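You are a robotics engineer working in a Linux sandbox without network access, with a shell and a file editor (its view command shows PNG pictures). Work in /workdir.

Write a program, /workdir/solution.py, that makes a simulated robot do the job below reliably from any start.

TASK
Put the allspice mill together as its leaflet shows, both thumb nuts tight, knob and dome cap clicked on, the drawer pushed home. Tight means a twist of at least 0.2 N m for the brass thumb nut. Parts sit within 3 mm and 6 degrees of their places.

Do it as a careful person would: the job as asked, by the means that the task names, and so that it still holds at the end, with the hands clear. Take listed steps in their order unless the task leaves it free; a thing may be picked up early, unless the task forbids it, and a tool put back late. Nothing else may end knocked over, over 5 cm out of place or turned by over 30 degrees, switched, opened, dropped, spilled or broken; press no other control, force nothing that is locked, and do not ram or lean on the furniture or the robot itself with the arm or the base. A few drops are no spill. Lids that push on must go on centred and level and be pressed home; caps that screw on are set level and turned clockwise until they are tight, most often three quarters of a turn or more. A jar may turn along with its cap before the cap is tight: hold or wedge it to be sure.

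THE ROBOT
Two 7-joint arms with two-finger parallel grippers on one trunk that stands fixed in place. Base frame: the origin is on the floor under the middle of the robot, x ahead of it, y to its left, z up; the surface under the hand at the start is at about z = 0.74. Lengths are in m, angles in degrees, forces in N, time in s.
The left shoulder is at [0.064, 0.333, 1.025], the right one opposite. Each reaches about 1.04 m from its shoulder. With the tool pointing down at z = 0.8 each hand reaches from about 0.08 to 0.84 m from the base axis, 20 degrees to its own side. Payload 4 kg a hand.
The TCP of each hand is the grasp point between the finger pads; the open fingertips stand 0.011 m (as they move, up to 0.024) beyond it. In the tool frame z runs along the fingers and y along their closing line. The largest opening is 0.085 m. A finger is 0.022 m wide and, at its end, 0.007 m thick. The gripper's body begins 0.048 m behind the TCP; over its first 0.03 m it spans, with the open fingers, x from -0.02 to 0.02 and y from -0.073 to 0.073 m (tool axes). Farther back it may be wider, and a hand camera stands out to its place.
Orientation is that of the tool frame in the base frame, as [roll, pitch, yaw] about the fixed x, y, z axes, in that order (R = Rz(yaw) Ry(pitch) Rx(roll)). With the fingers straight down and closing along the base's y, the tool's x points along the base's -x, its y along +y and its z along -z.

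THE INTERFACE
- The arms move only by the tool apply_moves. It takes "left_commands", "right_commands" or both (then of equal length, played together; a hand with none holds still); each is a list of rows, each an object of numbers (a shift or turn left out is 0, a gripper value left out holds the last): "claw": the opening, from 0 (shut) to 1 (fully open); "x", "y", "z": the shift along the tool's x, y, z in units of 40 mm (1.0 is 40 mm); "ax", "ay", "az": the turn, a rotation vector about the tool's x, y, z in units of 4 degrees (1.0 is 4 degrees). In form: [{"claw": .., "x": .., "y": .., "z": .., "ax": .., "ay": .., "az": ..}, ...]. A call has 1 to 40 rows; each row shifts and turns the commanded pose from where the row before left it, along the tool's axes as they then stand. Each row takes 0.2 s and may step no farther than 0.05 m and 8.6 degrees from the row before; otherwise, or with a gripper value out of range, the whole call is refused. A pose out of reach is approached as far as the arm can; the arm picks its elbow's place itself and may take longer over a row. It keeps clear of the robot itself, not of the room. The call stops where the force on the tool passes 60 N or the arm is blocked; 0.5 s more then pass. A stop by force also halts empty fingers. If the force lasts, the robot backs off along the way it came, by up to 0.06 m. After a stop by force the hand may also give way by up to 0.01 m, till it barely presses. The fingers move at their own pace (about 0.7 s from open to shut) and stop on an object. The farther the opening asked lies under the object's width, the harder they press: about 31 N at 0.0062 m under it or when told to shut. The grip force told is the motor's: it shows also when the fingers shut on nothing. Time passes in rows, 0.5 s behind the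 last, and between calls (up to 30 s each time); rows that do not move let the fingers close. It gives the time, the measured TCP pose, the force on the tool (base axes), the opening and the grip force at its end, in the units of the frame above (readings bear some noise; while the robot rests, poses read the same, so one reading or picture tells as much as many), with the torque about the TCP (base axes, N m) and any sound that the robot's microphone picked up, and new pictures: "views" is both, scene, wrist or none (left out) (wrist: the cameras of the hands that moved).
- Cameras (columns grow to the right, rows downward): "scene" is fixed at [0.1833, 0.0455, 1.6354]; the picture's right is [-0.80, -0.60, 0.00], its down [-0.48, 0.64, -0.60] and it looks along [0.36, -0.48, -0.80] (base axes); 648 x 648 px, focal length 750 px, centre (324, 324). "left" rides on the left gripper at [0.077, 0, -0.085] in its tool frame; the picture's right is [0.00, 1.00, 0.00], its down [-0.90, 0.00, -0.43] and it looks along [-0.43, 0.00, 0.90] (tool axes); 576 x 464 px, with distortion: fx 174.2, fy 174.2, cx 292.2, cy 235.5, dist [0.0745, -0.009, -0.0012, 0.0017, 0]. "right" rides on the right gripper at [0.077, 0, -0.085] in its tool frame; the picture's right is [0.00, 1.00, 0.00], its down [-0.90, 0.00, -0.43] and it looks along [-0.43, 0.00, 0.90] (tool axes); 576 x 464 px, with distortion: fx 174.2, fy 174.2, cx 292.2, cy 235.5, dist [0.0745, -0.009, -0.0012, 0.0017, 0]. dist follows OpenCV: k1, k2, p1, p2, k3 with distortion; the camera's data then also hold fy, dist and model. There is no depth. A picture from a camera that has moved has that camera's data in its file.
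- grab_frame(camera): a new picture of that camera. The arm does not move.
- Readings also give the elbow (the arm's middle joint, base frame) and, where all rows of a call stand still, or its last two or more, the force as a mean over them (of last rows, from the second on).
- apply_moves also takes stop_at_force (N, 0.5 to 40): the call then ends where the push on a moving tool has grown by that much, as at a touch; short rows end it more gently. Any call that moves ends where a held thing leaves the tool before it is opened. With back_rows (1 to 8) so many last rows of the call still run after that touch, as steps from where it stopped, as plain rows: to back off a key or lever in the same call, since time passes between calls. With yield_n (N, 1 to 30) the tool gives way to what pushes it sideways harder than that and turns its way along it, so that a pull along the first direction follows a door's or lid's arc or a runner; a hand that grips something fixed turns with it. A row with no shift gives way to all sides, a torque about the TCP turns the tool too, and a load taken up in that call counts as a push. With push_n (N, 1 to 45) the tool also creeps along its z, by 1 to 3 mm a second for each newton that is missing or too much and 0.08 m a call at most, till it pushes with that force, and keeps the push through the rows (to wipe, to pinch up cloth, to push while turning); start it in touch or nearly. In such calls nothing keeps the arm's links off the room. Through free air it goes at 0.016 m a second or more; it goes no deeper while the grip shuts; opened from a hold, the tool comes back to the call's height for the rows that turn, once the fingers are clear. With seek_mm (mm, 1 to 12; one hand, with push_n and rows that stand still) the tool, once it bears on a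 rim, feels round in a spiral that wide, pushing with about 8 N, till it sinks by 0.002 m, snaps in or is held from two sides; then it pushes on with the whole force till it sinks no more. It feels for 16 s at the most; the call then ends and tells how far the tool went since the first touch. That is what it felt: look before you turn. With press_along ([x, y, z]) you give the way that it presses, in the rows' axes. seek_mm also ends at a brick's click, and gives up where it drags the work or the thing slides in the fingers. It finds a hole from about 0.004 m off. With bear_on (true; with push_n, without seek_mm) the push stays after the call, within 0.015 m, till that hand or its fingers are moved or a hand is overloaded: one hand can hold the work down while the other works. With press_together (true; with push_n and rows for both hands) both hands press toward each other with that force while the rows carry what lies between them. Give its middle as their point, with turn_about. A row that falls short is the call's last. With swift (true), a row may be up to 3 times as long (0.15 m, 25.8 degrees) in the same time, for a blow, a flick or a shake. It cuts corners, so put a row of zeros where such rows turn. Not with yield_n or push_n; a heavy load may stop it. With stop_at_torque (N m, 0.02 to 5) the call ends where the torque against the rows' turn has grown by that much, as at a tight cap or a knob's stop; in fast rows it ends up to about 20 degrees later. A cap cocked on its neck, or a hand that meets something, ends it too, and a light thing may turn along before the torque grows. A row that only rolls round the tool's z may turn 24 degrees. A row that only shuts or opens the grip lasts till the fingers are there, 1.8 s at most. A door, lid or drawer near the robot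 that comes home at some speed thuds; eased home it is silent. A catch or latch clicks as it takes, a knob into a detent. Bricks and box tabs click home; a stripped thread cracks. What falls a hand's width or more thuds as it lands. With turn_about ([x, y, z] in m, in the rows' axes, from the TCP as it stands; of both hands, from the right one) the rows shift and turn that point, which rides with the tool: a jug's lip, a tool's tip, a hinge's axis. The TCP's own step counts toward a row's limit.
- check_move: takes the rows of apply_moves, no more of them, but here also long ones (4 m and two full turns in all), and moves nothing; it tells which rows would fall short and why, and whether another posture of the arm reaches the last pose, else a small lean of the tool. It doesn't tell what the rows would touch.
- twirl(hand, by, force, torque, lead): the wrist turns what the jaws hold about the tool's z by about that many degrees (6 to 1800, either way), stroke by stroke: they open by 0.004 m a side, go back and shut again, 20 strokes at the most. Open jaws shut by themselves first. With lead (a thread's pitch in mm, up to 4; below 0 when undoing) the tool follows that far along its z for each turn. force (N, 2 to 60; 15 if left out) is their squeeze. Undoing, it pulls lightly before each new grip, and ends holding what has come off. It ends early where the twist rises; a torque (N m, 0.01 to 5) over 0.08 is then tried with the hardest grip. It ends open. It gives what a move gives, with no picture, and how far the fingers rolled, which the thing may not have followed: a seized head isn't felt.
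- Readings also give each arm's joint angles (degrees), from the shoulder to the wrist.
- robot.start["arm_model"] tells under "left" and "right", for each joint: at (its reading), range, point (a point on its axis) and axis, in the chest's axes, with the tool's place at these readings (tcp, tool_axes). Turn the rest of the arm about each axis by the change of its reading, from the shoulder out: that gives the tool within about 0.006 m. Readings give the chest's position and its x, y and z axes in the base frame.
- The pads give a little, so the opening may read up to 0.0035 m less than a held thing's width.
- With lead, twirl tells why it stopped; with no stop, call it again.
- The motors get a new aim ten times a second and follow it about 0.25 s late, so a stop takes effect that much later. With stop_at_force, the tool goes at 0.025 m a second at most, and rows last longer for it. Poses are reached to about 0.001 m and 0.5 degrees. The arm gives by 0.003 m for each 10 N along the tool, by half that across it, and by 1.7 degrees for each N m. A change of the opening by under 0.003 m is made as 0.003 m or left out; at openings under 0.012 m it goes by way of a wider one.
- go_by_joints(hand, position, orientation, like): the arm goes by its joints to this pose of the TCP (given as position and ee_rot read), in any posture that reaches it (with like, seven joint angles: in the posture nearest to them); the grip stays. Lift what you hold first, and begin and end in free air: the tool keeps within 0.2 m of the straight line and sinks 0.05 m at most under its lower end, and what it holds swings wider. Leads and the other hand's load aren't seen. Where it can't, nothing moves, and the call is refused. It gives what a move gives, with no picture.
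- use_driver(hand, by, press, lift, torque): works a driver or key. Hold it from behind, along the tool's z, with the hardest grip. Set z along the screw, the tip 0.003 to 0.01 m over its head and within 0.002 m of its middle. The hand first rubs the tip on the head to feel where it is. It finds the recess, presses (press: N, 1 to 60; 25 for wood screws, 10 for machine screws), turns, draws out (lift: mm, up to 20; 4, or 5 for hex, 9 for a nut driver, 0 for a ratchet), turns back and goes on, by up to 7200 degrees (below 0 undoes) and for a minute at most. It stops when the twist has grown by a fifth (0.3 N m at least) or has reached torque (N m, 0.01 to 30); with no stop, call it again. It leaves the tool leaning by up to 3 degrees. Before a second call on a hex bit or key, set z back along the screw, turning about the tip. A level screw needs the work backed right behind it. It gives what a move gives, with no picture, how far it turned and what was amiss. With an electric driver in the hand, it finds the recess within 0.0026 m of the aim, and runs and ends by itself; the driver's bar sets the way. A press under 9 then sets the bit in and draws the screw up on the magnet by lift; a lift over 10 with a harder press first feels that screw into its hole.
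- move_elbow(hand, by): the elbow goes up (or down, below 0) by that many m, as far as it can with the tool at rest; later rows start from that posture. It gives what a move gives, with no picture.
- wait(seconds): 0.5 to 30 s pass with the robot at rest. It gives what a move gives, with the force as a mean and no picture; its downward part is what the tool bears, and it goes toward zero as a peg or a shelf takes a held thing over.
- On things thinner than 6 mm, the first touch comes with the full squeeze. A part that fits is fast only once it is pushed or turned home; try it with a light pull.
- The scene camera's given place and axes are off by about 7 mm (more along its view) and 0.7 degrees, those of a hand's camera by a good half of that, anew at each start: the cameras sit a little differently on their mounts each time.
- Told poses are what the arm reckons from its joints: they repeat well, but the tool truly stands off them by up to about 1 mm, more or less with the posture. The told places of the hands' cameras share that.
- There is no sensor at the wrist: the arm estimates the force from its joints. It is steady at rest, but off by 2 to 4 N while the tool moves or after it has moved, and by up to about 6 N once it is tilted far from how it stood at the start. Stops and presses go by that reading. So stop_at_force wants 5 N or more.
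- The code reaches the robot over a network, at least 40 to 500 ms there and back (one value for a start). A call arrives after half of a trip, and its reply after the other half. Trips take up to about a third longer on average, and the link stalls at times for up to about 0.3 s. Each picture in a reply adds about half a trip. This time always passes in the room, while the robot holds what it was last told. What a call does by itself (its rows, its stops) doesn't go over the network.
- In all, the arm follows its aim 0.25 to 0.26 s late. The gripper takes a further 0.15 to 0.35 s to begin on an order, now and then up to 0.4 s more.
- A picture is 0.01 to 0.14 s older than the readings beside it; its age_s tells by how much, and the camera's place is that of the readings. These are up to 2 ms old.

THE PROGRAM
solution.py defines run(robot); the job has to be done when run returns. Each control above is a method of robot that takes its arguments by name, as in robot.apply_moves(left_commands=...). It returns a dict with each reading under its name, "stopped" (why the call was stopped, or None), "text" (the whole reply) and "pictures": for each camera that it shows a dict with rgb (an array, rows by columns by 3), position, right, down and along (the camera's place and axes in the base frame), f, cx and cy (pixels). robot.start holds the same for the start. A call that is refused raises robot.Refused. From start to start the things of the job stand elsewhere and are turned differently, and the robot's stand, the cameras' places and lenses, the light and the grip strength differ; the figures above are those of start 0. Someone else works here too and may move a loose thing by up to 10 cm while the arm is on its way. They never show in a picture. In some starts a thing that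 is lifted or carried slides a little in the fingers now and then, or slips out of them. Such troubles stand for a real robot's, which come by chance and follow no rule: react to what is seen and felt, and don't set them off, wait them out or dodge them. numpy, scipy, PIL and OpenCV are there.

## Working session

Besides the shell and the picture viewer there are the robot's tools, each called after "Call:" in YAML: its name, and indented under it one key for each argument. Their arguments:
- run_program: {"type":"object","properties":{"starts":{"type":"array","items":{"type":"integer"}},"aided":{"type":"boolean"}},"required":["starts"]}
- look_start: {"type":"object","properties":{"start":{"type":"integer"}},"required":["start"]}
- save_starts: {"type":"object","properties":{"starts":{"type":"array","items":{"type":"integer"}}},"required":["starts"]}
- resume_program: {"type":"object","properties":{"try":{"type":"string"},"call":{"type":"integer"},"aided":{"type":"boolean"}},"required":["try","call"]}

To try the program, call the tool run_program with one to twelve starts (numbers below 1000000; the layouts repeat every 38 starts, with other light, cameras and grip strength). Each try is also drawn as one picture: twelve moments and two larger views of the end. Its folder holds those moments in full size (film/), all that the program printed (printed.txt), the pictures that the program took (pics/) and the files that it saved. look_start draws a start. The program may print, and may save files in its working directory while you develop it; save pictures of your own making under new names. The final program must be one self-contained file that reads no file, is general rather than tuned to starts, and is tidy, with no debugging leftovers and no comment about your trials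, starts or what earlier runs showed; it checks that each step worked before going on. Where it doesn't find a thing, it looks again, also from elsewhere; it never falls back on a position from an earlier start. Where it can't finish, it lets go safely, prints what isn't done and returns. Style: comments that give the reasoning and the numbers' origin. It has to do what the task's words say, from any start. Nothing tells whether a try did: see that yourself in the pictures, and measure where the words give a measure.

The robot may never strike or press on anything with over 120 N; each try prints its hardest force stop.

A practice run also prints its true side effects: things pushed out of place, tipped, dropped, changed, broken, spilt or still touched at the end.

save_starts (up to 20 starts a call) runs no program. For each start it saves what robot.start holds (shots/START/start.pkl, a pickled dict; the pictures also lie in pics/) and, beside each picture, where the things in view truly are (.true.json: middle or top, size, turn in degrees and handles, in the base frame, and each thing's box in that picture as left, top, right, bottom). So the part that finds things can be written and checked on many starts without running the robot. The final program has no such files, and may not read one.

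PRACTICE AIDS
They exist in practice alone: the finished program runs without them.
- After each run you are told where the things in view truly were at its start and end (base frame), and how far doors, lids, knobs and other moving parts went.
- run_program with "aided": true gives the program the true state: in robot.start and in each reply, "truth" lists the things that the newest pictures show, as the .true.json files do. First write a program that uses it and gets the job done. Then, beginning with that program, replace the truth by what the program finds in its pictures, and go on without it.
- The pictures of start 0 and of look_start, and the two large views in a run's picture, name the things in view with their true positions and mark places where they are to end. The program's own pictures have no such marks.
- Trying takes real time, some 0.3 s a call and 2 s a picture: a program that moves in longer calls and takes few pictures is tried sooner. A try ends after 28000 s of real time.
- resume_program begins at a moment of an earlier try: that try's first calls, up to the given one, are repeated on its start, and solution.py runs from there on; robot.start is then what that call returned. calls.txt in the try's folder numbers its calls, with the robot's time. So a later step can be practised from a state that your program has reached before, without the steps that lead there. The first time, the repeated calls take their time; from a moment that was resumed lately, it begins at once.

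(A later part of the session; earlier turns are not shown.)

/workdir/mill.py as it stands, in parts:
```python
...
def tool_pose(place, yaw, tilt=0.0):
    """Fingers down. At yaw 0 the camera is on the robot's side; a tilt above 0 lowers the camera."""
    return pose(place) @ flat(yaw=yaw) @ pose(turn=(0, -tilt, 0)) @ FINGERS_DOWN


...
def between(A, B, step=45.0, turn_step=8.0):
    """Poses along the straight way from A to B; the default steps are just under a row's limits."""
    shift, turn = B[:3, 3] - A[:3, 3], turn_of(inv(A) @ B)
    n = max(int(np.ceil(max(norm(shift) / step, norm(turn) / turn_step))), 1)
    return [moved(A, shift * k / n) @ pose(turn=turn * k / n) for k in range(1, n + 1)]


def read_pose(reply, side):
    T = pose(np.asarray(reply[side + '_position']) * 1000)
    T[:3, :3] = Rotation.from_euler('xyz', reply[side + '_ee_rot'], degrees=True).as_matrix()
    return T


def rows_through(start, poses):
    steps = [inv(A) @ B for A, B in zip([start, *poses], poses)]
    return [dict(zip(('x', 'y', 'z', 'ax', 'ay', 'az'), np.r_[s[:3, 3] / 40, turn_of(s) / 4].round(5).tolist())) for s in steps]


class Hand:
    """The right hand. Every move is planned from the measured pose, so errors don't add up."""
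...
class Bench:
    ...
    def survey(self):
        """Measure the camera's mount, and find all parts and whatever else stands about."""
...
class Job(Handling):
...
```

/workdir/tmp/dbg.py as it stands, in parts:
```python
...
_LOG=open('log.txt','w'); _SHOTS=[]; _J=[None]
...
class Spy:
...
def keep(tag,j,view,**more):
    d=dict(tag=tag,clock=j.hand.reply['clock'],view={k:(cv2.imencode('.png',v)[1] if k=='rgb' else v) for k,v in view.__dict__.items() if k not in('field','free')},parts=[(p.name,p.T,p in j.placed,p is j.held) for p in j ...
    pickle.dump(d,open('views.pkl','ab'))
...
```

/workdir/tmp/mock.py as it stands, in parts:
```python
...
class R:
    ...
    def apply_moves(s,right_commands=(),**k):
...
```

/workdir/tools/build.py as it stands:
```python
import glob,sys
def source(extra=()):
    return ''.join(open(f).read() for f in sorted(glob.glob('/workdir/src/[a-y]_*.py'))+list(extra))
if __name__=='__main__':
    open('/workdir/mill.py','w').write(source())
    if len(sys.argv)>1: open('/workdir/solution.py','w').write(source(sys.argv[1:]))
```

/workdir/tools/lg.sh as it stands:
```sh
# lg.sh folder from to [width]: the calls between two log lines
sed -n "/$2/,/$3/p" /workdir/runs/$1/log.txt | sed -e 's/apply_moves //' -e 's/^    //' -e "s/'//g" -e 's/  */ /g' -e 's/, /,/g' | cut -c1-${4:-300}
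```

View /workdir/runs/017_start18/film.png

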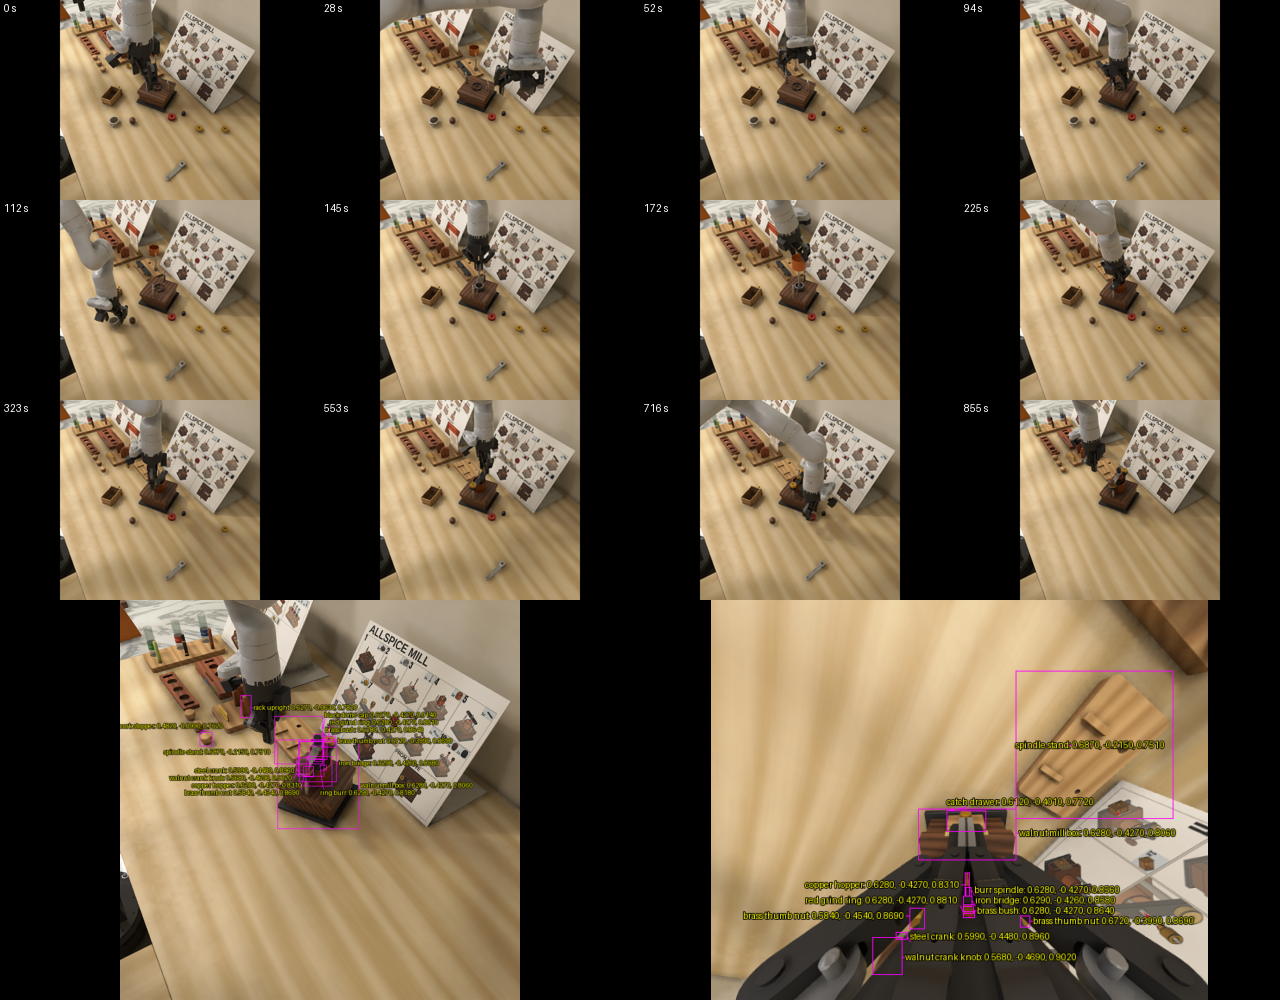

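```bash
cd /workdir; sh tools/lg.sh 017_start18 'seat off.*crank \[ -0.19' 'spot drawer' 330; echo; sh tools/lg.sh 017_start18 'hold drawer' 'end cpu' 250; grep twirl runs/017_start18/log.txt | grep '#' | cut -c1-500
```

```text
773 seat off (box frame) [1.82 0.01 0. ] crank [ -0.19 0.01 149.84 0. 4.55 -0.25]
#147 774.4 n=1 {} -> [ 627.4 -427.5 955.4] [-179.9,-0.4,-87.6] F [0.7,-0.9,0.6] T [-0.13,0.07,0.07] w 0.0179 39.9 J [ 0 40 18 65 -12 76 -70] 
#148 775.9 n=3 {stop_at_force: 6} -> [ 625.8 -428.2 947.6] [180.0,-0.4,-87.1] F [0.8,-0.1,0.9] T [-0.28,0.0,0.07] w 0.0179 40.3 J [ -1 41 18 67 -12 74 -69] 
#149 777.9 n=5 {stop_at_force: 6} -> [ 627.5 -427.4 934.1] [-179.8,-0.4,-87.6] F [-0.5,0.4,5.5] T [-0.25,-0.01,0.14] w 0.0179 40.2 J [ 0 42 18 68 -12 72 -70] 
778 sink cap True calls 3 off (tool frame xy,z) [-0.39 -0.9 0.86]
#150 780.4 n=8 {stop_at_force: 15} -> [ 628.2 -427.2 932.8] [-179.4,-0.4,-87.6] F [-2.2,0.5,19.4] T [-0.05,0.22,0.13] w 0.0179 40.0 J [ 0 41 18 68 -12 72 -69] heard: snap
#151 782.3 n=1 claw=34 {} -> [ 628.9 -428.1 932.7] [-179.6,-0.4,-87.6] F [-0.24,-0.51,0.32] T [-0.1,0.02,0.04] w 0.0335 0.0 J [ 0 42 18 68 -12 72 -69] 
#152 783.5 n=1 {views: wrist} -> [ 627.6 -427.3 961.1] [-179.7,-0.4,-87.6] F [0.2,-1.0,1.3] T [-0.06,0.01,-0.02] w 0.0335 0.1 J [ 0 40 19 65 -12 76 -70] 
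784 check cap dz -0.0 q 0.70 truth [ 628. -427. 913.] foot 904 yaw -106.0 tilt 0
#153 787.5 n=14 claw=41 {views: wrist} -> [ 462. -486.3 827.3] [179.8,-0.1,-135.1] F [1.0,-0.5,0.3] T [-0.2,0.08,0.03] w 0.041 0.1 J [ -3 35 27 108 -22 43 -93] 
788 spot knob True merit 0.80 moved [-0.3 -0.44 0. ] 0.0 tool yaw 45 tilt -0 truth [ 463. -486. 754.] foot 740 yaw -26.0 tilt 0
#154 790.8 n=11 {stop_at_force: 6} -> [ 463.9 -486.5 788.6] [179.9,0.0,-135.1] F [0.7,-0.1,0.9] T [-0.22,0.15,0.08] w 0.041 0.0 J [ -5 39 25 109 -26 38 -90] 
#155 792.7 n=5 {stop_at_force: 6} -> [ 462.8 -485.6 773.4] [-179.7,0.1,-135.1] F [1.1,-1.6,1.0] T [-0.15,0.25,-0.05] w 0.041 0.0 J [ -5 41 23 110 -27 34 -89] 
#156 794.2 n=1 claw=15 {} -> [ 462.9 -485.6 773.3] [-179.7,0.1,-135.1] F [1.05,-1.57,1.04] T [-0.14,0.26,-0.04] w 0.0246 34.4 J [ -5 41 23 110 -27 34 -89] 
#157 797.3 n=11 {views: wrist} -> [ 568.6 -465.2 966.2] [179.9,-0.1,-132.3] F [1.9,-0.1,0.6] T [-0.12,0.21,0.12] w 0.0246 34.6 J [ 3 35 31 77 -18 73 -103] 
797 hold knob q 0.52 [-0.3 -0.07 0.01 -0.02 -0.02 0. ] w 24.6 tool yaw 48 tilt -0
797 box q 0.64 [-0.03 0.08] 0.07
797 seat off (box frame) [2.76 0.52 0.17] crank [ 2.82 1.1 149.64 -0.02 -0.18 -0.47]
#158 798.8 n=1 {} -> [ 565.1 -467.5 954.1] [179.9,-0.1,-132.3] F [0.4,-0.5,1.1] T [-0.13,0.0,-0.06] w 0.0246 34.2 J [ 2 35 31 79 -18 71 -102] 
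#159 800.5 n=4 {stop_at_force: 6} -> [ 565.3 -467.3 945.1] [-179.7,0.4,-132.8] F [1.5,0.4,1.1] T [-0.2,0.16,-0.06] w 0.0246 34.2 J [ 2 35 31 80 -19 69 -102] 
#160 802.6 n=6 {stop_at_force: 6} -> [ 566.5 -467.5 926.7] [180.0,0.0,-132.8] F [2.6,1.9,0.5] T [-0.28,-0.08,0.02] w 0.0246 34.2 J [ 2 37 31 81 -19 67 -102] 
803 sink knob True calls 3 off (tool frame xy,z) [-0.73 -0.68 -1.28]
#161 805.1 n=8 {stop_at_force: 15} -> [ 566. -467.7 918.2] [-179.8,0.2,-132.9] F [1.3,0.2,7.7] T [-0.2,-0.23,-0.01] w 0.0246 34.5 J [ 2 37 30 82 -20 66 -102] heard: pop
#162 807.6 n=8 {stop_at_force: 22} -> [ 567.2 -469.6 913.3] [-179.4,0.2,-132.9] F [-1.7,0.0,16.8] T [-0.48,-0.29,-0.04] w 0.0246 34.6 J [ 2 37 30 83 -20 64 -102] heard: snap
#163 810.5 n=1 claw=41 {} -> [ 567.5 -470.3 916.8] [-179.4,0.0,-132.9] F [1.28,-0.21,1.06] T [-0.07,0.06,-0.07] w 0.0413 0.0 J [ 2 37 30 82 -20 65 -102] 
#164 811.5 n=1 {views: wrist} -> [ 566.4 -468. 942.9] [-179.8,-0.1,-132.4] F [0.0,0.0,-0.3] T [-0.22,-0.12,-0.09] w 0.0413 0.1 J [ 3 36 31 80 -19 69 -102] 
812 check knob dz -5.3 q 0.23 truth [ 568. -469. 902.] foot 887 yaw -25.0 tilt 5
#165 818.7 n=30 claw=74 {views: wrist} -> [ 479.5 -288. 829.7] [-179.7,20.2,33.6] F [0.7,2.1,0.3] T [-0.3,0.07,0.0] w 0.0741 0.0 J [ 6 44 -8 89 13 68 14] 
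819 spot drawer True merit 0.72 moved [0. 0.73 0. ] 0.0 tool yaw 213 tilt 20 truth [ 452. -306. 760.] foot 740 yaw 124.0 tilt 0

830 hold drawer q 0.76 [-0.78 -0.03 0.04 -0.19 -0.44 0. ] w 58.1 tool yaw 303 tilt 20
830 box q 0.37 [-1.9 -2.66] -1.09
#170 832.5 n=3 {stop_at_force: 6} -> [ 548.1 -302.9 787. ] [-179.6,19.7,121.4] F [1.0,1.4,-0.3] T [-0.43,0.17,-0.12] w 0.0581 35.9 J [ 4 43 -17 105 51 40 64] 
#171 836.9 n=18 {stop_at_force: 6} -> [ 585.7 -360.1 788.7] [-179.9,19.5,121.9] F [2.6,4.4,0.6] T [-0.56,0.14,0.13] w 0.0581 36.0 J [ -4 45 -17 100 51 40 74] 
#172 838.8 n=1 claw=74 {} -> [ 585.7 -360.8 788.3] [-179.9,19.5,122.1] F [0.76,3.72,0.55] T [-0.92,0.22,-0.2] w 0.0741 0.0 J [ -4 45 -17 100 51 40 74] 
#173 840.0 n=2 {views: wrist} -> [ 584.6 -361.6 834. ] [-179.9,19.5,121.6] F [0.2,1.3,-1.3] T [-0.46,-0.05,-0.04] w 0.0741 0.2 J [ -6 40 -21 98 47 45 79] 
#174 842.0 n=1 claw=0 {} -> [ 584.7 -361.7 833.6] [-179.9,19.5,121.6] F [0.42,1.07,-0.74] T [-0.41,-0.01,-0.04] w 0.0 31.6 J [ -6 40 -21 98 47 45 79] 
#175 843.5 n=3 {} -> [ 563.7 -326.4 832.8] [179.9,0.4,121.5] F [1.6,-0.2,0.3] T [-0.21,0.3,-0.09] w 0.0 31.5 J [-20 44 -34 91 30 53 97] 
#176 846.8 n=12 {stop_at_force: 6} -> [ 563.4 -327.4 787.8] [-179.8,-0.1,121.5] F [0.7,1.3,0.3] T [-0.45,-0.02,0.02] w 0.0 31.4 J [-19 49 -32 93 32 48 96] 
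#177 849.9 n=9 {stop_at_force: 8} -> [ 576.5 -348.3 788.2] [-179.7,-0.4,121.8] F [0.1,1.0,0.8] T [-0.34,0.05,-0.11] w 0.0 31.0 J [-21 50 -32 89 32 50 99] stopped in row 9: the force on the tool changed by as much as was asked; the commanded pose now 
#178 851.7 n=3 {stop_at_force: 8} -> [ 576.5 -348.2 788.4] [-179.9,-0.2,121.9] F [-0.3,2.0,0.3] T [-0.53,-0.08,-0.18] w 0.0 30.7 J [-21 50 -32 90 32 50 99] stopped in row 3: the force on the tool changed by as much as was asked; the commanded pose no
#179 852.9 n=1 {} -> [ 563.9 -327. 788.4] [179.8,0.3,121.3] F [1.3,0.3,0.5] T [-0.22,0.08,-0.03] w 0.0 31.6 J [-18 48 -31 93 32 48 95] 
#180 854.4 n=3 {views: wrist} -> [ 563.8 -328.2 888.7] [179.8,0.3,121.3] F [0.7,0.7,0.5] T [-0.32,0.1,-0.09] w 0.0 31.7 J [-21 40 -36 88 26 60 100] 
854 end cpu 23
    #87 322.9 twirl n=0  {'hand': 'right', 'by': 1800, 'force': 20, 'torque': 0.35, 'lead': 1} -> [ 584.7 -454.   893.4] [-179.5, 0.3, 147.0] F [0.88, 0.07, -0.72] T [-0.48, 0.22, -0.02] w 0.0386 0.1 J [  15   46   52   81  -37   70 -172] fingers rolled: 800.0 | strokes: 5
    #89 384.6 twirl n=0  {'hand': 'right', 'by': 1800, 'force': 20, 'torque': 0.35, 'lead': 1} -> [ 584.3 -454.7  891.8] [-179.2, 0.4, 146.6] F [-1.06, -1.63, -1.09] T [-0.08, -0.15, 0.11] w 0.0386 0.0 J [  15   47   53   82  -37   70 -172] fingers rolled: 720.0 | strokes: 5
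    #91 462.9 twirl n=0  {'hand': 'right', 'by': 1800, 'force': 20, 'torque': 0.35, 'lead': 1} -> [ 583.7 -454.7  890.2] [-179.4, -0.3, -60.0] F [-0.72, 1.68, 0.31] T [-0.53, -0.09, -0.09] w 0.0394 0.0 J [ -5  39  14  82 -10  60 -38] fingers rolled: 670.0 | strokes: 7 | stopped: the twist at the wrist rose to the torque asked for
    #104 553.4 twirl n=0  {'hand': 'right', 'by': 1800, 'force': 20, 'torque': 0.35, 'lead': 1} -> [ 671.2 -398.8  892.3] [-179.1, 0.4, 172.6] F [0.77, 0.2, -0.19] T [-0.24, 0.11, 0.02] w 0.0382 0.0 J [  12   52   41   61  -32   76 -162] fingers rolled: 910.0 | strokes: 6
    #106 614.5 twirl n=0  {'hand': 'right', 'by': 1800, 'force': 20, 'torque': 0.35, 'lead': 1} -> [ 671.5 -398.8  889.8] [-179.7, 0.0, 172.2] F [0.15, 0.41, -0.49] T [-0.26, 0.08, 0.0] w 0.0378 0.0 J [  11   53   41   61  -32   76 -163] fingers rolled: 720.0 | strokes: 5
    #108 679.1 twirl n=0  {'hand': 'right', 'by': 1800, 'force': 20, 'torque': 0.35, 'lead': 1} -> [ 672.4 -399.2  888.4] [-179.9, 0.4, -27.0] F [0.37, 0.58, -0.24] T [-0.42, -0.07, 0.03] w 0.0378 0.1 J [ -5  49   4  59  -4  72 -18] fingers rolled: 552.0 | strokes: 6 | stopped: the twist at the wrist rose to the torque asked for
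```

```bash
cd /workdir; ls runs/007_start15; tail -30 runs/007_start15/printed.txt | cut -c1-260
```

```text
calls.txt
film
film.png
log.pkl
pics
printed.txt
solution.py
   foot 0.9148000000000001 want 0.901  | stopped in row 5 (right hand): the force on the tool changed by as much as was asked; the commanded pose now lies on the row's line, as far along as the tool got
push t 420.2 p [0.6602, -0.3613, 0.9427] [-179.6, -0.1, -88.3] F [-1.5, 1.8, 8.4] T [-0.3, -0.16, -0.08] w 0.0177 29.5 J [-9.4, 45.2, -14.2, 59.1, 10.4, 76.4, -91.4] None
     
   foot 0.9144
push t 422.0 p [0.66, -0.3618, 0.9318] [-179.7, 0.0, -88.3] F [-3.8, 1.9, 12.2] T [-0.33, 0.01, 0.08] w 0.0177 29.5 J [-9.4, 45.7, -14.0, 60.1, 10.3, 75.0, -91.4] None
      | heard: snap
   foot 0.9035
push t 423.9 p [0.6611, -0.3618, 0.9304] [-179.0, -0.1, -88.3] F [-4.3, 1.8, 23.9] T [-0.37, 0.04, 0.06] w 0.0179 29.7 J [-9.4, 45.4, -13.8, 60.9, 10.3, 73.8, -91.4] None
     
   foot 0.9021
   truth cap [([0.66, -0.365, 0.913], -82.0, 2, [0.904, 0.922])]
   truth box [([0.659, -0.362, 0.806], -88.0, 0, [0.74, 0.873])]
at drawer t 437.9 p [0.4323, -0.3991, 0.7755] [-179.7, 0.1, 96.0] F [-2.4, 1.6, -0.1] T [-0.25, -0.25, 0.0] w 0.0741 0.0 J [-40.3, 44.6, -43.7, 117.7, 50.9, 39.0, 58.2] None
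shut t 439.4 p [0.4325, -0.399, 0.776] [-179.8, 0.2, 96.0] F [-1.7, 1.4, 0.5] T [-0.22, -0.17, -0.01] w 0.058 32.6 J [-40.3, 44.5, -43.8, 117.8, 50.9, 38.9, 58.1] None
   truth drawer [([0.532, -0.366, 0.772], -87.0, 1, [0.751, 0.792])]
   truth box [([0.659, -0.362, 0.806], -88.0, 0, [0.74, 0.873])]
STOP stopped in row 4 (right hand): the force on the tool changed by as much as was asked; the commanded pose now lies on the row's line, as far along as the tool got
in t 456.0 p [0.5007, -0.3671, 0.7876] [179.9, -0.8, -178.3] F [-1.9, 0.5, -1.0] T [-0.21, -0.17, 0.04] w 0.058 32.0 J [5.2, 39.2, 15.0, 106.0, -15.5, 37.6, -159.2] stopped in row 4 (right hand): the force on the tool changed by as much as was asked; the comma
 | stopped in row 4 (right hand): the force on the tool changed by as much as was asked; the commanded pose now lies on the row's line, as far along as the tool got
   truth drawer [([0.536, -0.365, 0.772], -86.0, 0, [0.752, 0.793])]
   truth box [([0.659, -0.362, 0.806], -88.0, 0, [0.74, 0.873])]
   truth drawer [([0.534, -0.367, 0.76], -85.0, 0, [0.74, 0.78])]
   truth box [([0.659, -0.362, 0.806], -88.0, 0, [0.74, 0.873])]
STOP stopped in row 17 (right hand): the force on the tool changed by as much as was asked; the commanded pose now lies on the row's line, as far along as the tool got
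in t 468.8 p [0.472, -0.3679, 0.7794] [179.7, -0.6, -177.9] F [-1.9, 2.8, -0.2] T [-0.45, -0.07, -0.09] w 0.0 26.1 J [4.8, 37.9, 14.9, 112.1, -17.3, 32.9, -156.0] stopped in row 17 (right hand): the force on the tool changed by as much as was asked; the comman
 | stopped in row 17 (right hand): the force on the tool changed by as much as was asked; the commanded pose now lies on the row's line, as far along as the tool got
   truth drawer [([0.535, -0.367, 0.76], -86.0, 0, [0.74, 0.781])]
   truth box [([0.659, -0.362, 0.806], -88.0, 0, [0.74, 0.873])]
   truth drawer [([0.535, -0.367, 0.76], -86.0, 0, [0.74, 0.78])]
   truth box [([0.659, -0.362, 0.806], -88.0, 0, [0.74, 0.873])]
```

```bash
cd /workdir; grep -E "truth (crank|knob|spindle|bridge)" runs/007_start15/printed.txt | tail -8 | cut -c1-200; for s in 0 26 31; do echo "== $s"; grep -v '^    #' runs/017_start$s/log.txt | grep -v '^  ' | cut -c1-200 | head -14; done; sh tools/lg.sh 017_start0 'box way' 'TROUBLE' 230 | head -14;  sh tools/lg.sh 017_start31 'spot box' 'TROUBLE' 230 | head -9
```

```text
   truth crank [([0.66, -0.398, 0.93], -89.0, 0, [0.92, 0.939])]
   truth crank [([0.66, -0.399, 0.896], -89.0, 5, [0.883, 0.91])]
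   truth knob [([0.661, -0.435, 0.927], 175.0, 0, [0.913, 0.941])]
   truth knob [([0.664, -0.438, 0.901], 167.0, 7, [0.886, 0.917])]
== 0
54 mount [-1.19 -0.99  1.14  0.02  0.02  0.47] table 740.0 bias [ 0.62 -0.28  0.07] cpu 14
54 box 655,-371,-92; ring 604,-713,0; nut 501,-386,0; cap 724,-476,0; bush 509,-202,0; hopper 569,-224,0; nut 733,-679,0; knob 509,-511,0; bridge 649,-150,92; drawer 428,-486,149; burr 648,-549,49; cr
54 box way (array([0., 0.]), np.float64(29.999999999999996)) [] cpu 0.0
72 spot box True merit 0.66 moved [ 0.1 -0.1  0. ] 0.1 tool yaw 58 tilt 0 truth [ 655. -371.  806.] foot 740 yaw -92.0 tilt 0
86 spot box True merit 0.68 moved [-4.44  0.39  0.  ] -7.1 tool yaw 65 tilt 0 truth [ 653. -371.  806.] foot 740 yaw -93.0 tilt 0
86 TROUBLE the box couldn't be shifted
86 box way (array([0., 0.]), np.float64(29.999999999999993)) [] cpu 0.0
87 spot box True merit 0.70 moved [ 0.17 -0.18  0.  ] -0.1 tool yaw 57 tilt -0 truth [ 653. -371.  806.] foot 740 yaw -93.0 tilt 0
100 spot box True merit 0.68 moved [-3.62  0.6   0.  ] -0.6 tool yaw 58 tilt 0 truth [ 652. -372.  806.] foot 740 yaw -93.0 tilt 0
100 TROUBLE the box couldn't be shifted
100 box way (array([0., 0.]), np.float64(30.000000000000004)) [] cpu 0.0
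101 spot box True merit 0.68 moved [ 0.35 -0.01  0.  ] 0.0 tool yaw 57 tilt -0 truth [ 652. -372.  806.] foot 740 yaw -93.0 tilt 0
115 spot box False merit 0.35 moved [0. 0. 0.] 0.0 tool yaw 72 tilt 0 truth [ 651. -373.  806.] foot 740 yaw -87.0 tilt 0
115 TROUBLE the box couldn't be shifted
== 26
53 mount [-0.22 -0.84 -1.9   0.02 -0.04  0.06] table 739.6 bias [-0.68  0.06  0.09] cpu 15
53 box 648,-385,-87; ring 578,-716,0; cap 437,-371,0; bridge 605,-194,93; hopper 479,-110,0; nut 388,-398,0; bush 803,-49,0; knob 642,-599,0; nut 383,-525,0; drawer 471,-225,63; burr 511,-625,-37; cra
53 box way (array([  0., -10.]), np.float64(29.999999999999993)) [] cpu 0.1
71 spot box True merit 0.66 moved [ 0.19 -0.25  0.  ] 0.1 tool yaw 64 tilt -0 truth [ 647. -385.  806.] foot 740 yaw -87.0 tilt 0
85 spot box False merit 0.35 moved [0. 0. 0.] 0.0 tool yaw 73 tilt 0 truth [ 643. -397.  806.] foot 740 yaw -85.0 tilt 0
85 TROUBLE the box couldn't be shifted
85 box way (array([0., 0.]), np.float64(15.000000000000002)) [] cpu 0.0
100 spot box True merit 0.67 moved [-0.15  0.29  0.  ] -0.1 tool yaw 246 tilt 0 truth [ 643. -397.  806.] foot 740 yaw -85.0 tilt 0
108 TROUBLE the box has been moved
108 box way (array([  0., -10.]), np.float64(-75.00000000000001)) [] cpu 0.1
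110 spot box True merit 0.64 moved [ 0.11 -0.25  0.  ] -0.0 tool yaw 245 tilt -0 truth [ 643. -397.  806.] foot 740 yaw -85.0 tilt 0
124 spot box True merit 0.63 moved [-5.63 -0.58  0.  ] 6.3 tool yaw 233 tilt -0 truth [ 640. -407.  806.] foot 740 yaw -90.0 tilt 0
124 TROUBLE the box couldn't be shifted
124 box way (array([0., 0.]), np.float64(-75.00000000000001)) [] cpu 0.1
== 31
56 mount [-0.7   0.09  0.38  0.15  0.17  0.21] table 738.4 bias [-0.53  0.81  0.37] cpu 15
56 box 748,-689,19; cap 555,-219,0; knob 508,-461,0; hopper 446,-147,0; nut 675,-563,0; ring 604,-485,0; bush 652,-85,0; nut 553,-405,0; bridge 618,-235,86; drawer 644,-402,-95; burr 450,-234,-41; cra
56 box way (array([-160.,   20.]), np.float64(75.0)) ['crank'] cpu 8.9
82 spot crank True merit 0.61 moved [1.24 0.7  0.  ] 0.2 tool yaw 149 tilt -0 truth [ 518. -566.  749.] foot 740 yaw 149.0 tilt 0
91 hold crank q 0.58 [-0.12  0.07 -0.08 -0.09 -0.35  0.  ] w 20.0 tool yaw 149 tilt 0
96 sink crank True calls 3 off (tool frame xy, z) [-0.22 -0.42  0.18]
103 spot box True merit 0.67 moved [-0.26  0.04  0.  ] -0.0 tool yaw 184 tilt -20 truth [ 749. -690.  806.] foot 740 yaw 19.0 tilt 0
113 TROUBLE the box wasn't gripped
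113 box way (array([-160.,   20.]), np.float64(75.0)) [] cpu 3.8
117 spot box True merit 0.62 moved [ 1.07 -0.78  0.  ] 0.1 tool yaw 185 tilt -20 truth [ 749. -690.  806.] foot 740 yaw 19.0 tilt 0
126 TROUBLE the box wasn't gripped
126 box way (array([-160.,   20.]), np.float64(75.0)) [] cpu 3.6
131 spot box True merit 0.68 moved [-0.38  0.56  0.  ] -0.0 tool yaw 184 tilt -20 truth [ 749. -690.  806.] foot 740 yaw 19.0 tilt 0
141 TROUBLE the box wasn't gripped
54 box way (array([0.,0.]),np.float64(29.999999999999996)) [] cpu 0.0
#21 72.1 n=34 claw=64 {views: wrist} -> [ 654.9 -371.2 886.4] [179.7,0.1,-122.2] F [-0.1,0.8,0.7] T [-0.15,-0.03,-0.02] w 0.0644 0.1 J [ 12 49 34 66 -27 72 -101] 
72 spot box True merit 0.66 moved [ 0.1 -0.1 0. ] 0.1 tool yaw 58 tilt 0 truth [ 655. -371. 806.] foot 740 yaw -92.0 tilt 0
#22 75.1 n=11 {stop_at_force: 6} -> [ 655.4 -370.8 844.8] [-179.9,-0.1,-122.1] F [1.5,0.5,0.7] T [-0.04,0.06,0.06] w 0.0644 0.0 J [ 12 52 35 70 -29 67 -99] 
#23 76.9 n=5 {stop_at_force: 6} -> [ 655.1 -372.8 831.2] [179.7,0.1,-121.6] F [0.3,2.8,0.9] T [-0.37,0.0,0.06] w 0.0644 0.1 J [ 12 53 34 70 -30 66 -98] 
#24 78.3 n=1 claw=38 {} -> [ 654.7 -372.4 831.4] [179.9,-0.1,-121.6] F [-2.01,2.61,1.09] T [0.05,0.13,0.15] w 0.0488 31.0 J [ 12 53 34 70 -29 65 -98] 
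#25 80.1 n=6 {} -> [ 654.5 -372. 832.9] [179.7,-0.2,-121.6] F [-0.6,2.1,-18.0] T [-0.29,-0.13,-0.01] w 0.0488 30.9 J [ 12 53 34 70 -29 66 -98] 
#26 81.2 n=9 {stop_at_force: 20} -> [ 656.3 -372.9 843.7] [-179.6,0.1,-114.9] F [0.6,4.0,-0.2] T [-0.68,0.05,0.09] w 0.0384 0.0 J [ 12 52 33 70 -28 66 -93] stopped in row 3: the held thing left the tool; the commanded pose is now 
#27 83.0 n=6 {} -> [ 657.3 -373.3 838. ] [-179.8,0.1,-114.9] F [-2.7,2.3,8.5] T [-0.45,-0.18,0.13] w 0.0389 1.9 J [ 11 52 32 70 -28 66 -93] 
#28 84.8 n=1 claw=64 {} -> [ 657. -373.3 838. ] [-179.8,0.1,-114.9] F [-0.49,3.88,1.74] T [-0.79,-0.16,0.17] w 0.0644 0.0 J [ 11 52 33 70 -28 66 -93] 
#29 85.8 n=2 {views: wrist} -> [ 656.1 -372.5 913.2] [-179.8,0.1,-114.9] F [0.3,1.6,-0.4] T [-0.39,-0.14,0.05] w 0.0644 0.1 J [ 12 48 34 64 -25 75 -95] 
86 spot box True merit 0.68 moved [-4.44 0.39 0. ] -7.1 tool yaw 65 tilt 0 truth [ 653. -371. 806.] foot 740 yaw -93.0 tilt 0
86 TROUBLE the box couldnt be shifted
86 box way (array([0.,0.]),np.float64(29.999999999999993)) [] cpu 0.0
103 spot box True merit 0.67 moved [-0.26 0.04 0. ] -0.0 tool yaw 184 tilt -20 truth [ 749. -690. 806.] foot 740 yaw 19.0 tilt 0
#32 106.2 n=11 {stop_at_force: 6} -> [ 744.8 -689.1 845.8] [-179.8,-19.9,4.5] F [0.4,-0.6,2.7] T [-0.05,0.05,0.22] w 0.0644 0.0 J [-27 65 21 38 -35 65 49] 
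#33 107.9 n=5 {stop_at_force: 6} -> [ 745.2 -689.8 831.6] [179.5,-20.1,4.7] F [0.4,0.6,2.0] T [-0.16,-0.15,0.1] w 0.0644 0.1 J [-26 65 21 41 -35 62 50] 
#34 110.1 n=1 claw=38 {} -> [ 746.2 -687.8 838.1] [-179.8,-20.3,4.6] F [-2.34,2.25,5.66] T [0.0,-0.16,0.03] w 0.0384 0.0 J [-27 65 20 39 -35 64 50] stopped in row 1: the held thing left the tool; the commanded pose is now the meas
#35 111.3 n=1 claw=64 {} -> [ 746.4 -687.6 838.2] [-179.8,-20.3,4.6] F [0.02,-0.36,0.66] T [-0.03,-0.15,0.07] w 0.0644 0.1 J [-27 65 20 40 -35 64 50] 
#36 112.6 n=2 {views: wrist} -> [ 745.9 -688.5 893.4] [-179.8,-20.2,4.6] F [0.5,0.2,1.1] T [-0.07,0.0,0.05] w 0.0644 0.1 J [-27 63 21 34 -33 70 47] 
113 TROUBLE the box wasnt gripped
117 spot box True merit 0.62 moved [ 1.07 -0.78 0. ] 0.1 tool yaw 185 tilt -20 truth [ 749. -690. 806.] foot 740 yaw 19.0 tilt 0
#38 120.5 n=11 {stop_at_force: 6} -> [ 746.7 -690.2 846.5] [179.8,-20.0,4.3] F [0.2,0.6,1.4] T [-0.05,-0.04,0.04] w 0.0644 0.1 J [-27 65 20 38 -33 64 48] 
```

```bash
cd /workdir; grep -v '^    #' runs/017_start8/log.txt | grep -v '^  ' | cut -c1-200 | head -24; sh tools/lg.sh 017_start8 'spot box' 'spot burr' 230 | head -14; echo; sh tools/lg.sh 017_start2 'hold bridge' 'check bridge' 330
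```

```text
55 mount [ 1.33 -1.8  -5.53 -0.15  0.06 -0.55] table 739.7 bias [-0.76 -0.09  0.15] cpu 14
55 box 657,-443,82; ring 427,-766,0; cap 488,-548,0; bush 484,-288,0; bridge 658,-268,90; nut 570,-578,0; hopper 556,-225,0; knob 654,-788,0; nut 484,-480,0; drawer 373,-415,38; burr 436,-669,59; spin
55 box way (array([-110.,   20.]), np.float64(-2.307782337652629e-16)) ['nut'] cpu 4.2
78 spot nut True merit 0.79 moved [ 0.19 -0.32  0.  ] 0.0 tool yaw 45 tilt -0 truth [ 483. -481.  747.] foot 740 yaw -135.0 tilt 0
86 hold nut q 0.74 [-0.17  0.    0.09  0.02  0.61  0.  ] w 26.0 tool yaw 45 tilt -0
90 sink nut True calls 3 off (tool frame xy, z) [-0.89  0.25  0.02]
96 spot box True merit 0.68 moved [-0.18 -0.14  0.  ] 0.1 tool yaw 82 tilt 0 truth [ 656. -444.  806.] foot 740 yaw 82.0 tilt 0
116 spot box True merit 0.63 moved [ 0.27 -0.16  0.  ] 0.2 tool yaw 82 tilt -0 truth [ 546. -424.  806.] foot 740 yaw 82.0 tilt 0
119 spot burr True merit 0.57 moved [ 0.25 -0.01  0.  ] 1.0 tool yaw 59 tilt -0 truth [ 435. -669.  750.] foot 740 yaw 60.0 tilt 0
129 hold burr q 0.57 [-0.02 -0.06  0.   -0.05  0.45 -0.  ] w 40.0 tool yaw 82 tilt -0
129 box q 0.70 [-0.02  0.42] 0.07
133 sink burr True calls 3 off (tool frame xy, z) [-0.02 -0.37 -0.2 ]
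135 check burr dz 0.6 q 0.75 truth [ 546. -424.  818.] foot 808 yaw 82.0 tilt 0
141 spot spindle True merit 0.40 moved [-0.68  0.05  0.  ] -0.0 tool yaw 225 tilt 0 truth [ 712. -304.  804.] foot 745 yaw -90.0 tilt 0
150 hold spindle q 0.34 [ 17.04  -0.12 -13.73   0.48  -9.9   -0.02] w 7.9 tool yaw 217 tilt 0
150 box q 0.61 [0.31 0.71] -0.11
152 hold spindle q 0.48 [  6.1    0.2  -15.12  -0.52  10.4   -0.03] w 7.9 tool yaw 217 tilt -10
152 box q 0.59 [-0.52 -1.01] 0.03
153 hold spindle q 0.42 [-1.86  0.34  1.09  0.11  2.21  0.  ] w 7.9 tool yaw 217 tilt -0
153 box q 0.52 [0.26 0.2 ] -0.07
182 sink spindle False calls 6 off (tool frame xy, z) [ 1.51  0.11 30.11]
184 hold spindle q 0.52 [ 8.26  0.39 -2.64 -0.54  9.89 -0.01] w 7.9 tool yaw 217 tilt 2
184 box q 0.61 [0.26 0.09] 0.01
186 hold spindle q 0.40 [-0.02  0.18  0.   -0.24  0.08 -0.  ] w 7.9 tool yaw 217 tilt 12
96 spot box True merit 0.68 moved [-0.18 -0.14 0. ] 0.1 tool yaw 82 tilt 0 truth [ 656. -444. 806.] foot 740 yaw 82.0 tilt 0
#32 99.1 n=11 {stop_at_force: 6} -> [ 657.1 -443.7 844.6] [-179.9,0.0,-98.0] F [-2.4,-2.2,0.6] T [0.46,-0.25,0.24] w 0.064 0.0 J [ -5 51 13 66 -11 64 -80] 
#33 100.7 n=5 {stop_at_force: 6} -> [ 656.9 -443.6 829.8] [-180.0,0.0,-97.5] F [-0.6,-1.1,0.0] T [0.26,-0.04,0.16] w 0.064 0.0 J [ -5 52 13 67 -12 63 -79] 
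#34 102.2 n=1 claw=38 {} -> [ 657. -443.6 829.9] [-180.0,-0.1,-97.6] F [-0.68,-0.95,0.16] T [0.27,0.32,0.02] w 0.048 42.3 J [ -5 52 13 67 -12 63 -79] 
#35 104.0 n=6 {} -> [ 655.5 -443.3 831.6] [179.6,0.0,-97.7] F [-0.4,0.7,-20.7] T [-0.05,-0.07,-0.06] w 0.048 42.8 J [ -5 52 13 66 -12 64 -80] 
#36 110.0 n=13 {stop_at_force: 20} -> [ 546.5 -424.3 840. ] [179.6,-0.1,-97.8] F [-0.2,0.0,-19.8] T [0.04,-0.03,-0.08] w 0.048 43.2 J [ -2 38 14 93 -11 50 -78] 
#37 111.9 n=6 {} -> [ 546.7 -423.9 830.3] [179.7,-0.1,-97.8] F [-2.3,-0.7,-14.3] T [0.13,-0.41,0.13] w 0.048 42.6 J [ -2 39 14 94 -11 49 -77] 
#38 114.7 n=1 claw=64 {} -> [ 545.7 -422.9 828. ] [179.6,-0.1,-97.7] F [-0.96,-0.52,-2.33] T [0.2,0.01,0.03] w 0.064 0.0 J [ -2 39 14 94 -11 48 -77] 
#39 115.9 n=2 {views: wrist} -> [ 545.3 -424. 909.5] [180.0,-0.1,-97.8] F [-0.5,-0.3,0.9] T [0.19,-0.05,0.04] w 0.064 0.0 J [ -1 32 15 89 -9 60 -79] 
116 spot box True merit 0.63 moved [ 0.27 -0.16 0. ] 0.2 tool yaw 82 tilt -0 truth [ 546. -424. 806.] foot 740 yaw 82.0 tilt 0
#40 119.3 n=13 claw=56 {views: wrist} -> [ 437.1 -670. 826. ] [179.8,0.0,-120.7] F [-0.8,-0.9,0.4] T [0.15,-0.04,-0.03] w 0.0559 0.1 J [-29 42 21 92 -18 50 -64] 
119 spot burr True merit 0.57 moved [ 0.25 -0.01 0. ] 1.0 tool yaw 59 tilt -0 truth [ 435. -669. 750.] foot 740 yaw 60.0 tilt 0

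631 hold bridge q 0.75 [ 0.11 0.01 -0.05 -0.02 -0.08 -0. ] w 24.0 tool yaw 113 tilt 0
631 box q 0.19 [0. 0.] 0.00
#199 633.0 n=1 {} -> [ 654.4 -370.1 954.1] [-179.8,0.0,-67.0] F [-1.2,-0.3,-2.1] T [0.0,-0.25,-0.02] w 0.024 29.1 J [ 2 43 14 60 -10 78 -57] 
#200 634.5 n=4 {stop_at_force: 6} -> [ 653.4 -370.1 944.1] [179.6,-0.1,-67.1] F [-1.0,0.0,-2.2] T [0.09,-0.24,0.11] w 0.024 29.2 J [ 2 44 14 60 -9 77 -57] 
#201 637.6 n=12 {stop_at_force: 6} -> [ 653.9 -369.9 903.5] [-179.8,-0.4,-67.1] F [-0.2,0.4,-1.1] T [-0.12,-0.13,-0.05] w 0.024 29.7 J [ 3 45 14 66 -10 70 -57] 
#202 639.6 n=7 {stop_at_force: 6} -> [ 654.2 -369.9 890.8] [-179.5,0.2,-66.5] F [-0.2,-0.2,0.7] T [0.13,-0.13,0.16] w 0.024 28.9 J [ 2 46 13 66 -10 68 -56] stopped in row 7: the force on the tool changed by as much as was asked; the commanded pose now lies on the rows line,as far along as the tool got
#203 641.1 n=4 {stop_at_force: 6} -> [ 653. -370.3 891. ] [180.0,0.1,-66.5] F [-0.5,-0.2,0.8] T [0.15,-0.15,0.13] w 0.024 29.9 J [ 2 46 13 66 -10 69 -56] stopped in row 4: the force on the tool changed by as much as was asked; the commanded pose now lies on the rows line,as far along as the tool got
#204 650.8 n=3 {push_n: 9,seek_mm: 3} -> [ 651.4 -369.4 884.8] [-179.5,0.0,-62.6] F [0.78,-0.92,5.49] T [0.0,-0.18,0.13] w 0.024 29.3 J [ 2 46 12 68 -10 67 -52] the right tool went since the first touch: [-0.0026,0.0008,-0.006] | stopped in row 3: it sank and bears again,or is held from two sides; the commanded pose is now the m
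#205 668.1 n=3 {push_n: 9,seek_mm: 3} -> [ 651.2 -371.1 880.6] [-179.6,-1.2,-57.6] F [-1.21,0.57,5.04] T [0.19,-0.05,0.04] w 0.024 29.1 J [ 2 46 11 69 -8 65 -48] the right tool went since the first touch: [-0.0006,-0.0015,-0.0043]
668 sink bridge True calls 7 off (tool frame xy,z) [ 0.19 2.59 -0.45]
#206 669.2 n=2 {} -> [ 652.7 -370.1 880.3] [179.7,-0.2,-66.6] F [-2.8,-3.0,5.4] T [-0.15,-0.16,0.8] w 0.0252 31.7 J [ 3 47 13 67 -10 68 -56] 
#207 671.4 n=1 claw=40 {} -> [ 652.5 -369.8 880.3] [179.6,-0.2,-65.8] F [-0.84,1.76,-1.61] T [-0.31,-0.32,0.0] w 0.0399 0.2 J [ 3 47 13 67 -10 68 -55] 
#208 672.5 n=2 {views: wrist} -> [ 651.9 -368.2 937.3] [179.7,0.1,-68.4] F [0.0,0.6,-0.8] T [0.03,-0.04,-0.04] w 0.0399 0.0 J [ 3 44 14 62 -10 76 -58] 
672 check bridge dz 0.5 q 0.36 truth [ 652. -370. 858.] foot 854 yaw -63.0 tilt 0
```

```bash
cd /workdir
cat > tmp/x3.py <<'E'
def run(robot):
    j=_J[0]=Job(Spy(robot))
    left = read_pose(robot.start, 'left')
    robot.apply_moves(left_commands=rows_through(left, between(left, tool_pose((350, 300, 1120), 0))))
    V=[]; ov=Hand.view
    def view(h): v=ov(h); V.append(v); return v
    Hand.view=view
    try: j.survey()
    except Exception: traceback.print_exc(file=_LOG)
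    for v in V: keep('survey',j,v) if hasattr(j,'hold') else 0
    _LOG.close()
E
python3 tools/build.py tmp/dbg.py tmp/x3.py; df -h /workdir | tail -1; du -sh runs; grep -v '^    #' runs/017_start2/log.txt | grep -v '^  ' | cut -c1-160 | head -40
```

```text
/dev/vda        252G  3.0G   79G   4% /
1.4G	runs
57 mount [-4.46  1.09 -3.83 -0.61  0.1   0.07] table 740.9 bias [ 0.94 -0.04  0.23] cpu 15
57 box 652,-369,-82; ring 404,-555,0; cap 596,-713,0; nut 531,-353,0; knob 540,-517,0; nut 472,-472,0; bridge 660,-164,90; bush 602,-89,0; hopper 412,-266,0; dr
57 box way (array([0., 0.]), np.float64(14.999999999999996)) [] cpu 0.0
69 spot box True merit 0.72 moved [0.06 0.04 0.  ] -0.1 tool yaw 279 tilt 0 truth [ 652. -369.  806.] foot 740 yaw -82.0 tilt 0
85 spot box False merit 0.18 moved [0. 0. 0.] 0.0 tool yaw 293 tilt 0 truth [ 650. -370.  806.] foot 740 yaw -82.0 tilt 0
85 TROUBLE the box couldn't be shifted
90 spot burr True merit 0.73 moved [-0.08 -0.42  0.  ] 0.0 tool yaw 186 tilt 0 truth [ 549. -578.  750.] foot 740 yaw 7.0 tilt 0
100 hold burr q 0.78 [ 0.34 -0.02  0.13  0.01  0.33  0.  ] w 39.9 tool yaw 113 tilt 0
100 box q 0.18 [0. 0.] 0.00
114 sink burr False calls 5 off (tool frame xy, z) [-5.87  4.81  6.17]
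116 hold burr q 0.79 [-0.03 -0.03 -0.02 -0.02 -1.15 -0.  ] w 39.9 tool yaw 113 tilt 0
116 box q 0.19 [0. 0.] 0.00
130 sink burr False calls 5 off (tool frame xy, z) [-3.32  8.32  5.89]
132 hold burr q 0.78 [-0.24  0.02 -0.26  0.03 -0.28 -0.  ] w 39.9 tool yaw 113 tilt -1
132 box q 0.16 [0. 0.] 0.00
162 sink burr False calls 7 off (tool frame xy, z) [0.61 1.91 2.89]
162 TROUBLE the burr doesn't go into its place
167 hold burr q 0.68 [-0.72  0.03 -1.41  0.13 11.61  0.01] w 39.9 tool yaw 186 tilt -1
171 sink burr True calls 3 off (tool frame xy, z) [-0.24  0.26 -0.52]
175 spot burr True merit 0.73 moved [ 0.09 -0.2   0.  ] 0.0 tool yaw 186 tilt -0 truth [ 549. -578.  750.] foot 740 yaw 7.0 tilt 0
185 hold burr q 0.80 [ 0.54 -0.03  0.13  0.07  0.35  0.  ] w 39.9 tool yaw 113 tilt -0
185 box q 0.18 [0. 0.] 0.00
229 sink burr False calls 7 off (tool frame xy, z) [-2.71  2.59  2.47]
231 hold burr q 0.69 [ -0.51   0.04  -2.62  -0.01 -10.59  -0.  ] w 39.3 tool yaw 113 tilt 0
231 box q 0.21 [0. 0.] 0.00
232 hold burr q 0.72 [-0.03 -0.04  0.05 -0.01 -0.21 -0.  ] w 39.3 tool yaw 113 tilt -10
232 box q 0.15 [0. 0.] 0.00
243 sink burr False calls 5 off (tool frame xy, z) [-7.36 -5.09  6.6 ]
245 hold burr q 0.67 [-0.    0.02 -0.01  0.05 -0.23 -0.  ] w 39.3 tool yaw 113 tilt -10
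245 box q 0.14 [0. 0.] 0.00
265 sink burr False calls 5 off (tool frame xy, z) [-5.75 -8.21  6.02]
266 TROUBLE the burr doesn't go into its place
270 hold burr q 0.63 [-0.17  0.02 -0.16 -0.03  0.64  0.  ] w 39.3 tool yaw 186 tilt -11
274 sink burr True calls 3 off (tool frame xy, z) [ 0.27 -0.1  -0.6 ]
278 spot burr True merit 0.75 moved [ 0.52 -0.04  0.  ] 9.0 tool yaw 186 tilt 0 truth [ 549. -578.  750.] foot 740 yaw 16.0 tilt 0
289 hold burr q 0.77 [ 0.09 -0.05  0.11  0.11  0.35  0.  ] w 39.9 tool yaw 113 tilt 0
289 box q 0.18 [0. 0.] 0.00
320 sink burr False calls 6 off (tool frame xy, z) [0.19 2.4  2.2 ]
322 hold burr q 0.73 [-0.56  0.09 -2.06  0.18 11.78  0.  ] w 39.6 tool yaw 113 tilt 0
322 box q 0.21 [0. 0.] 0.00
```

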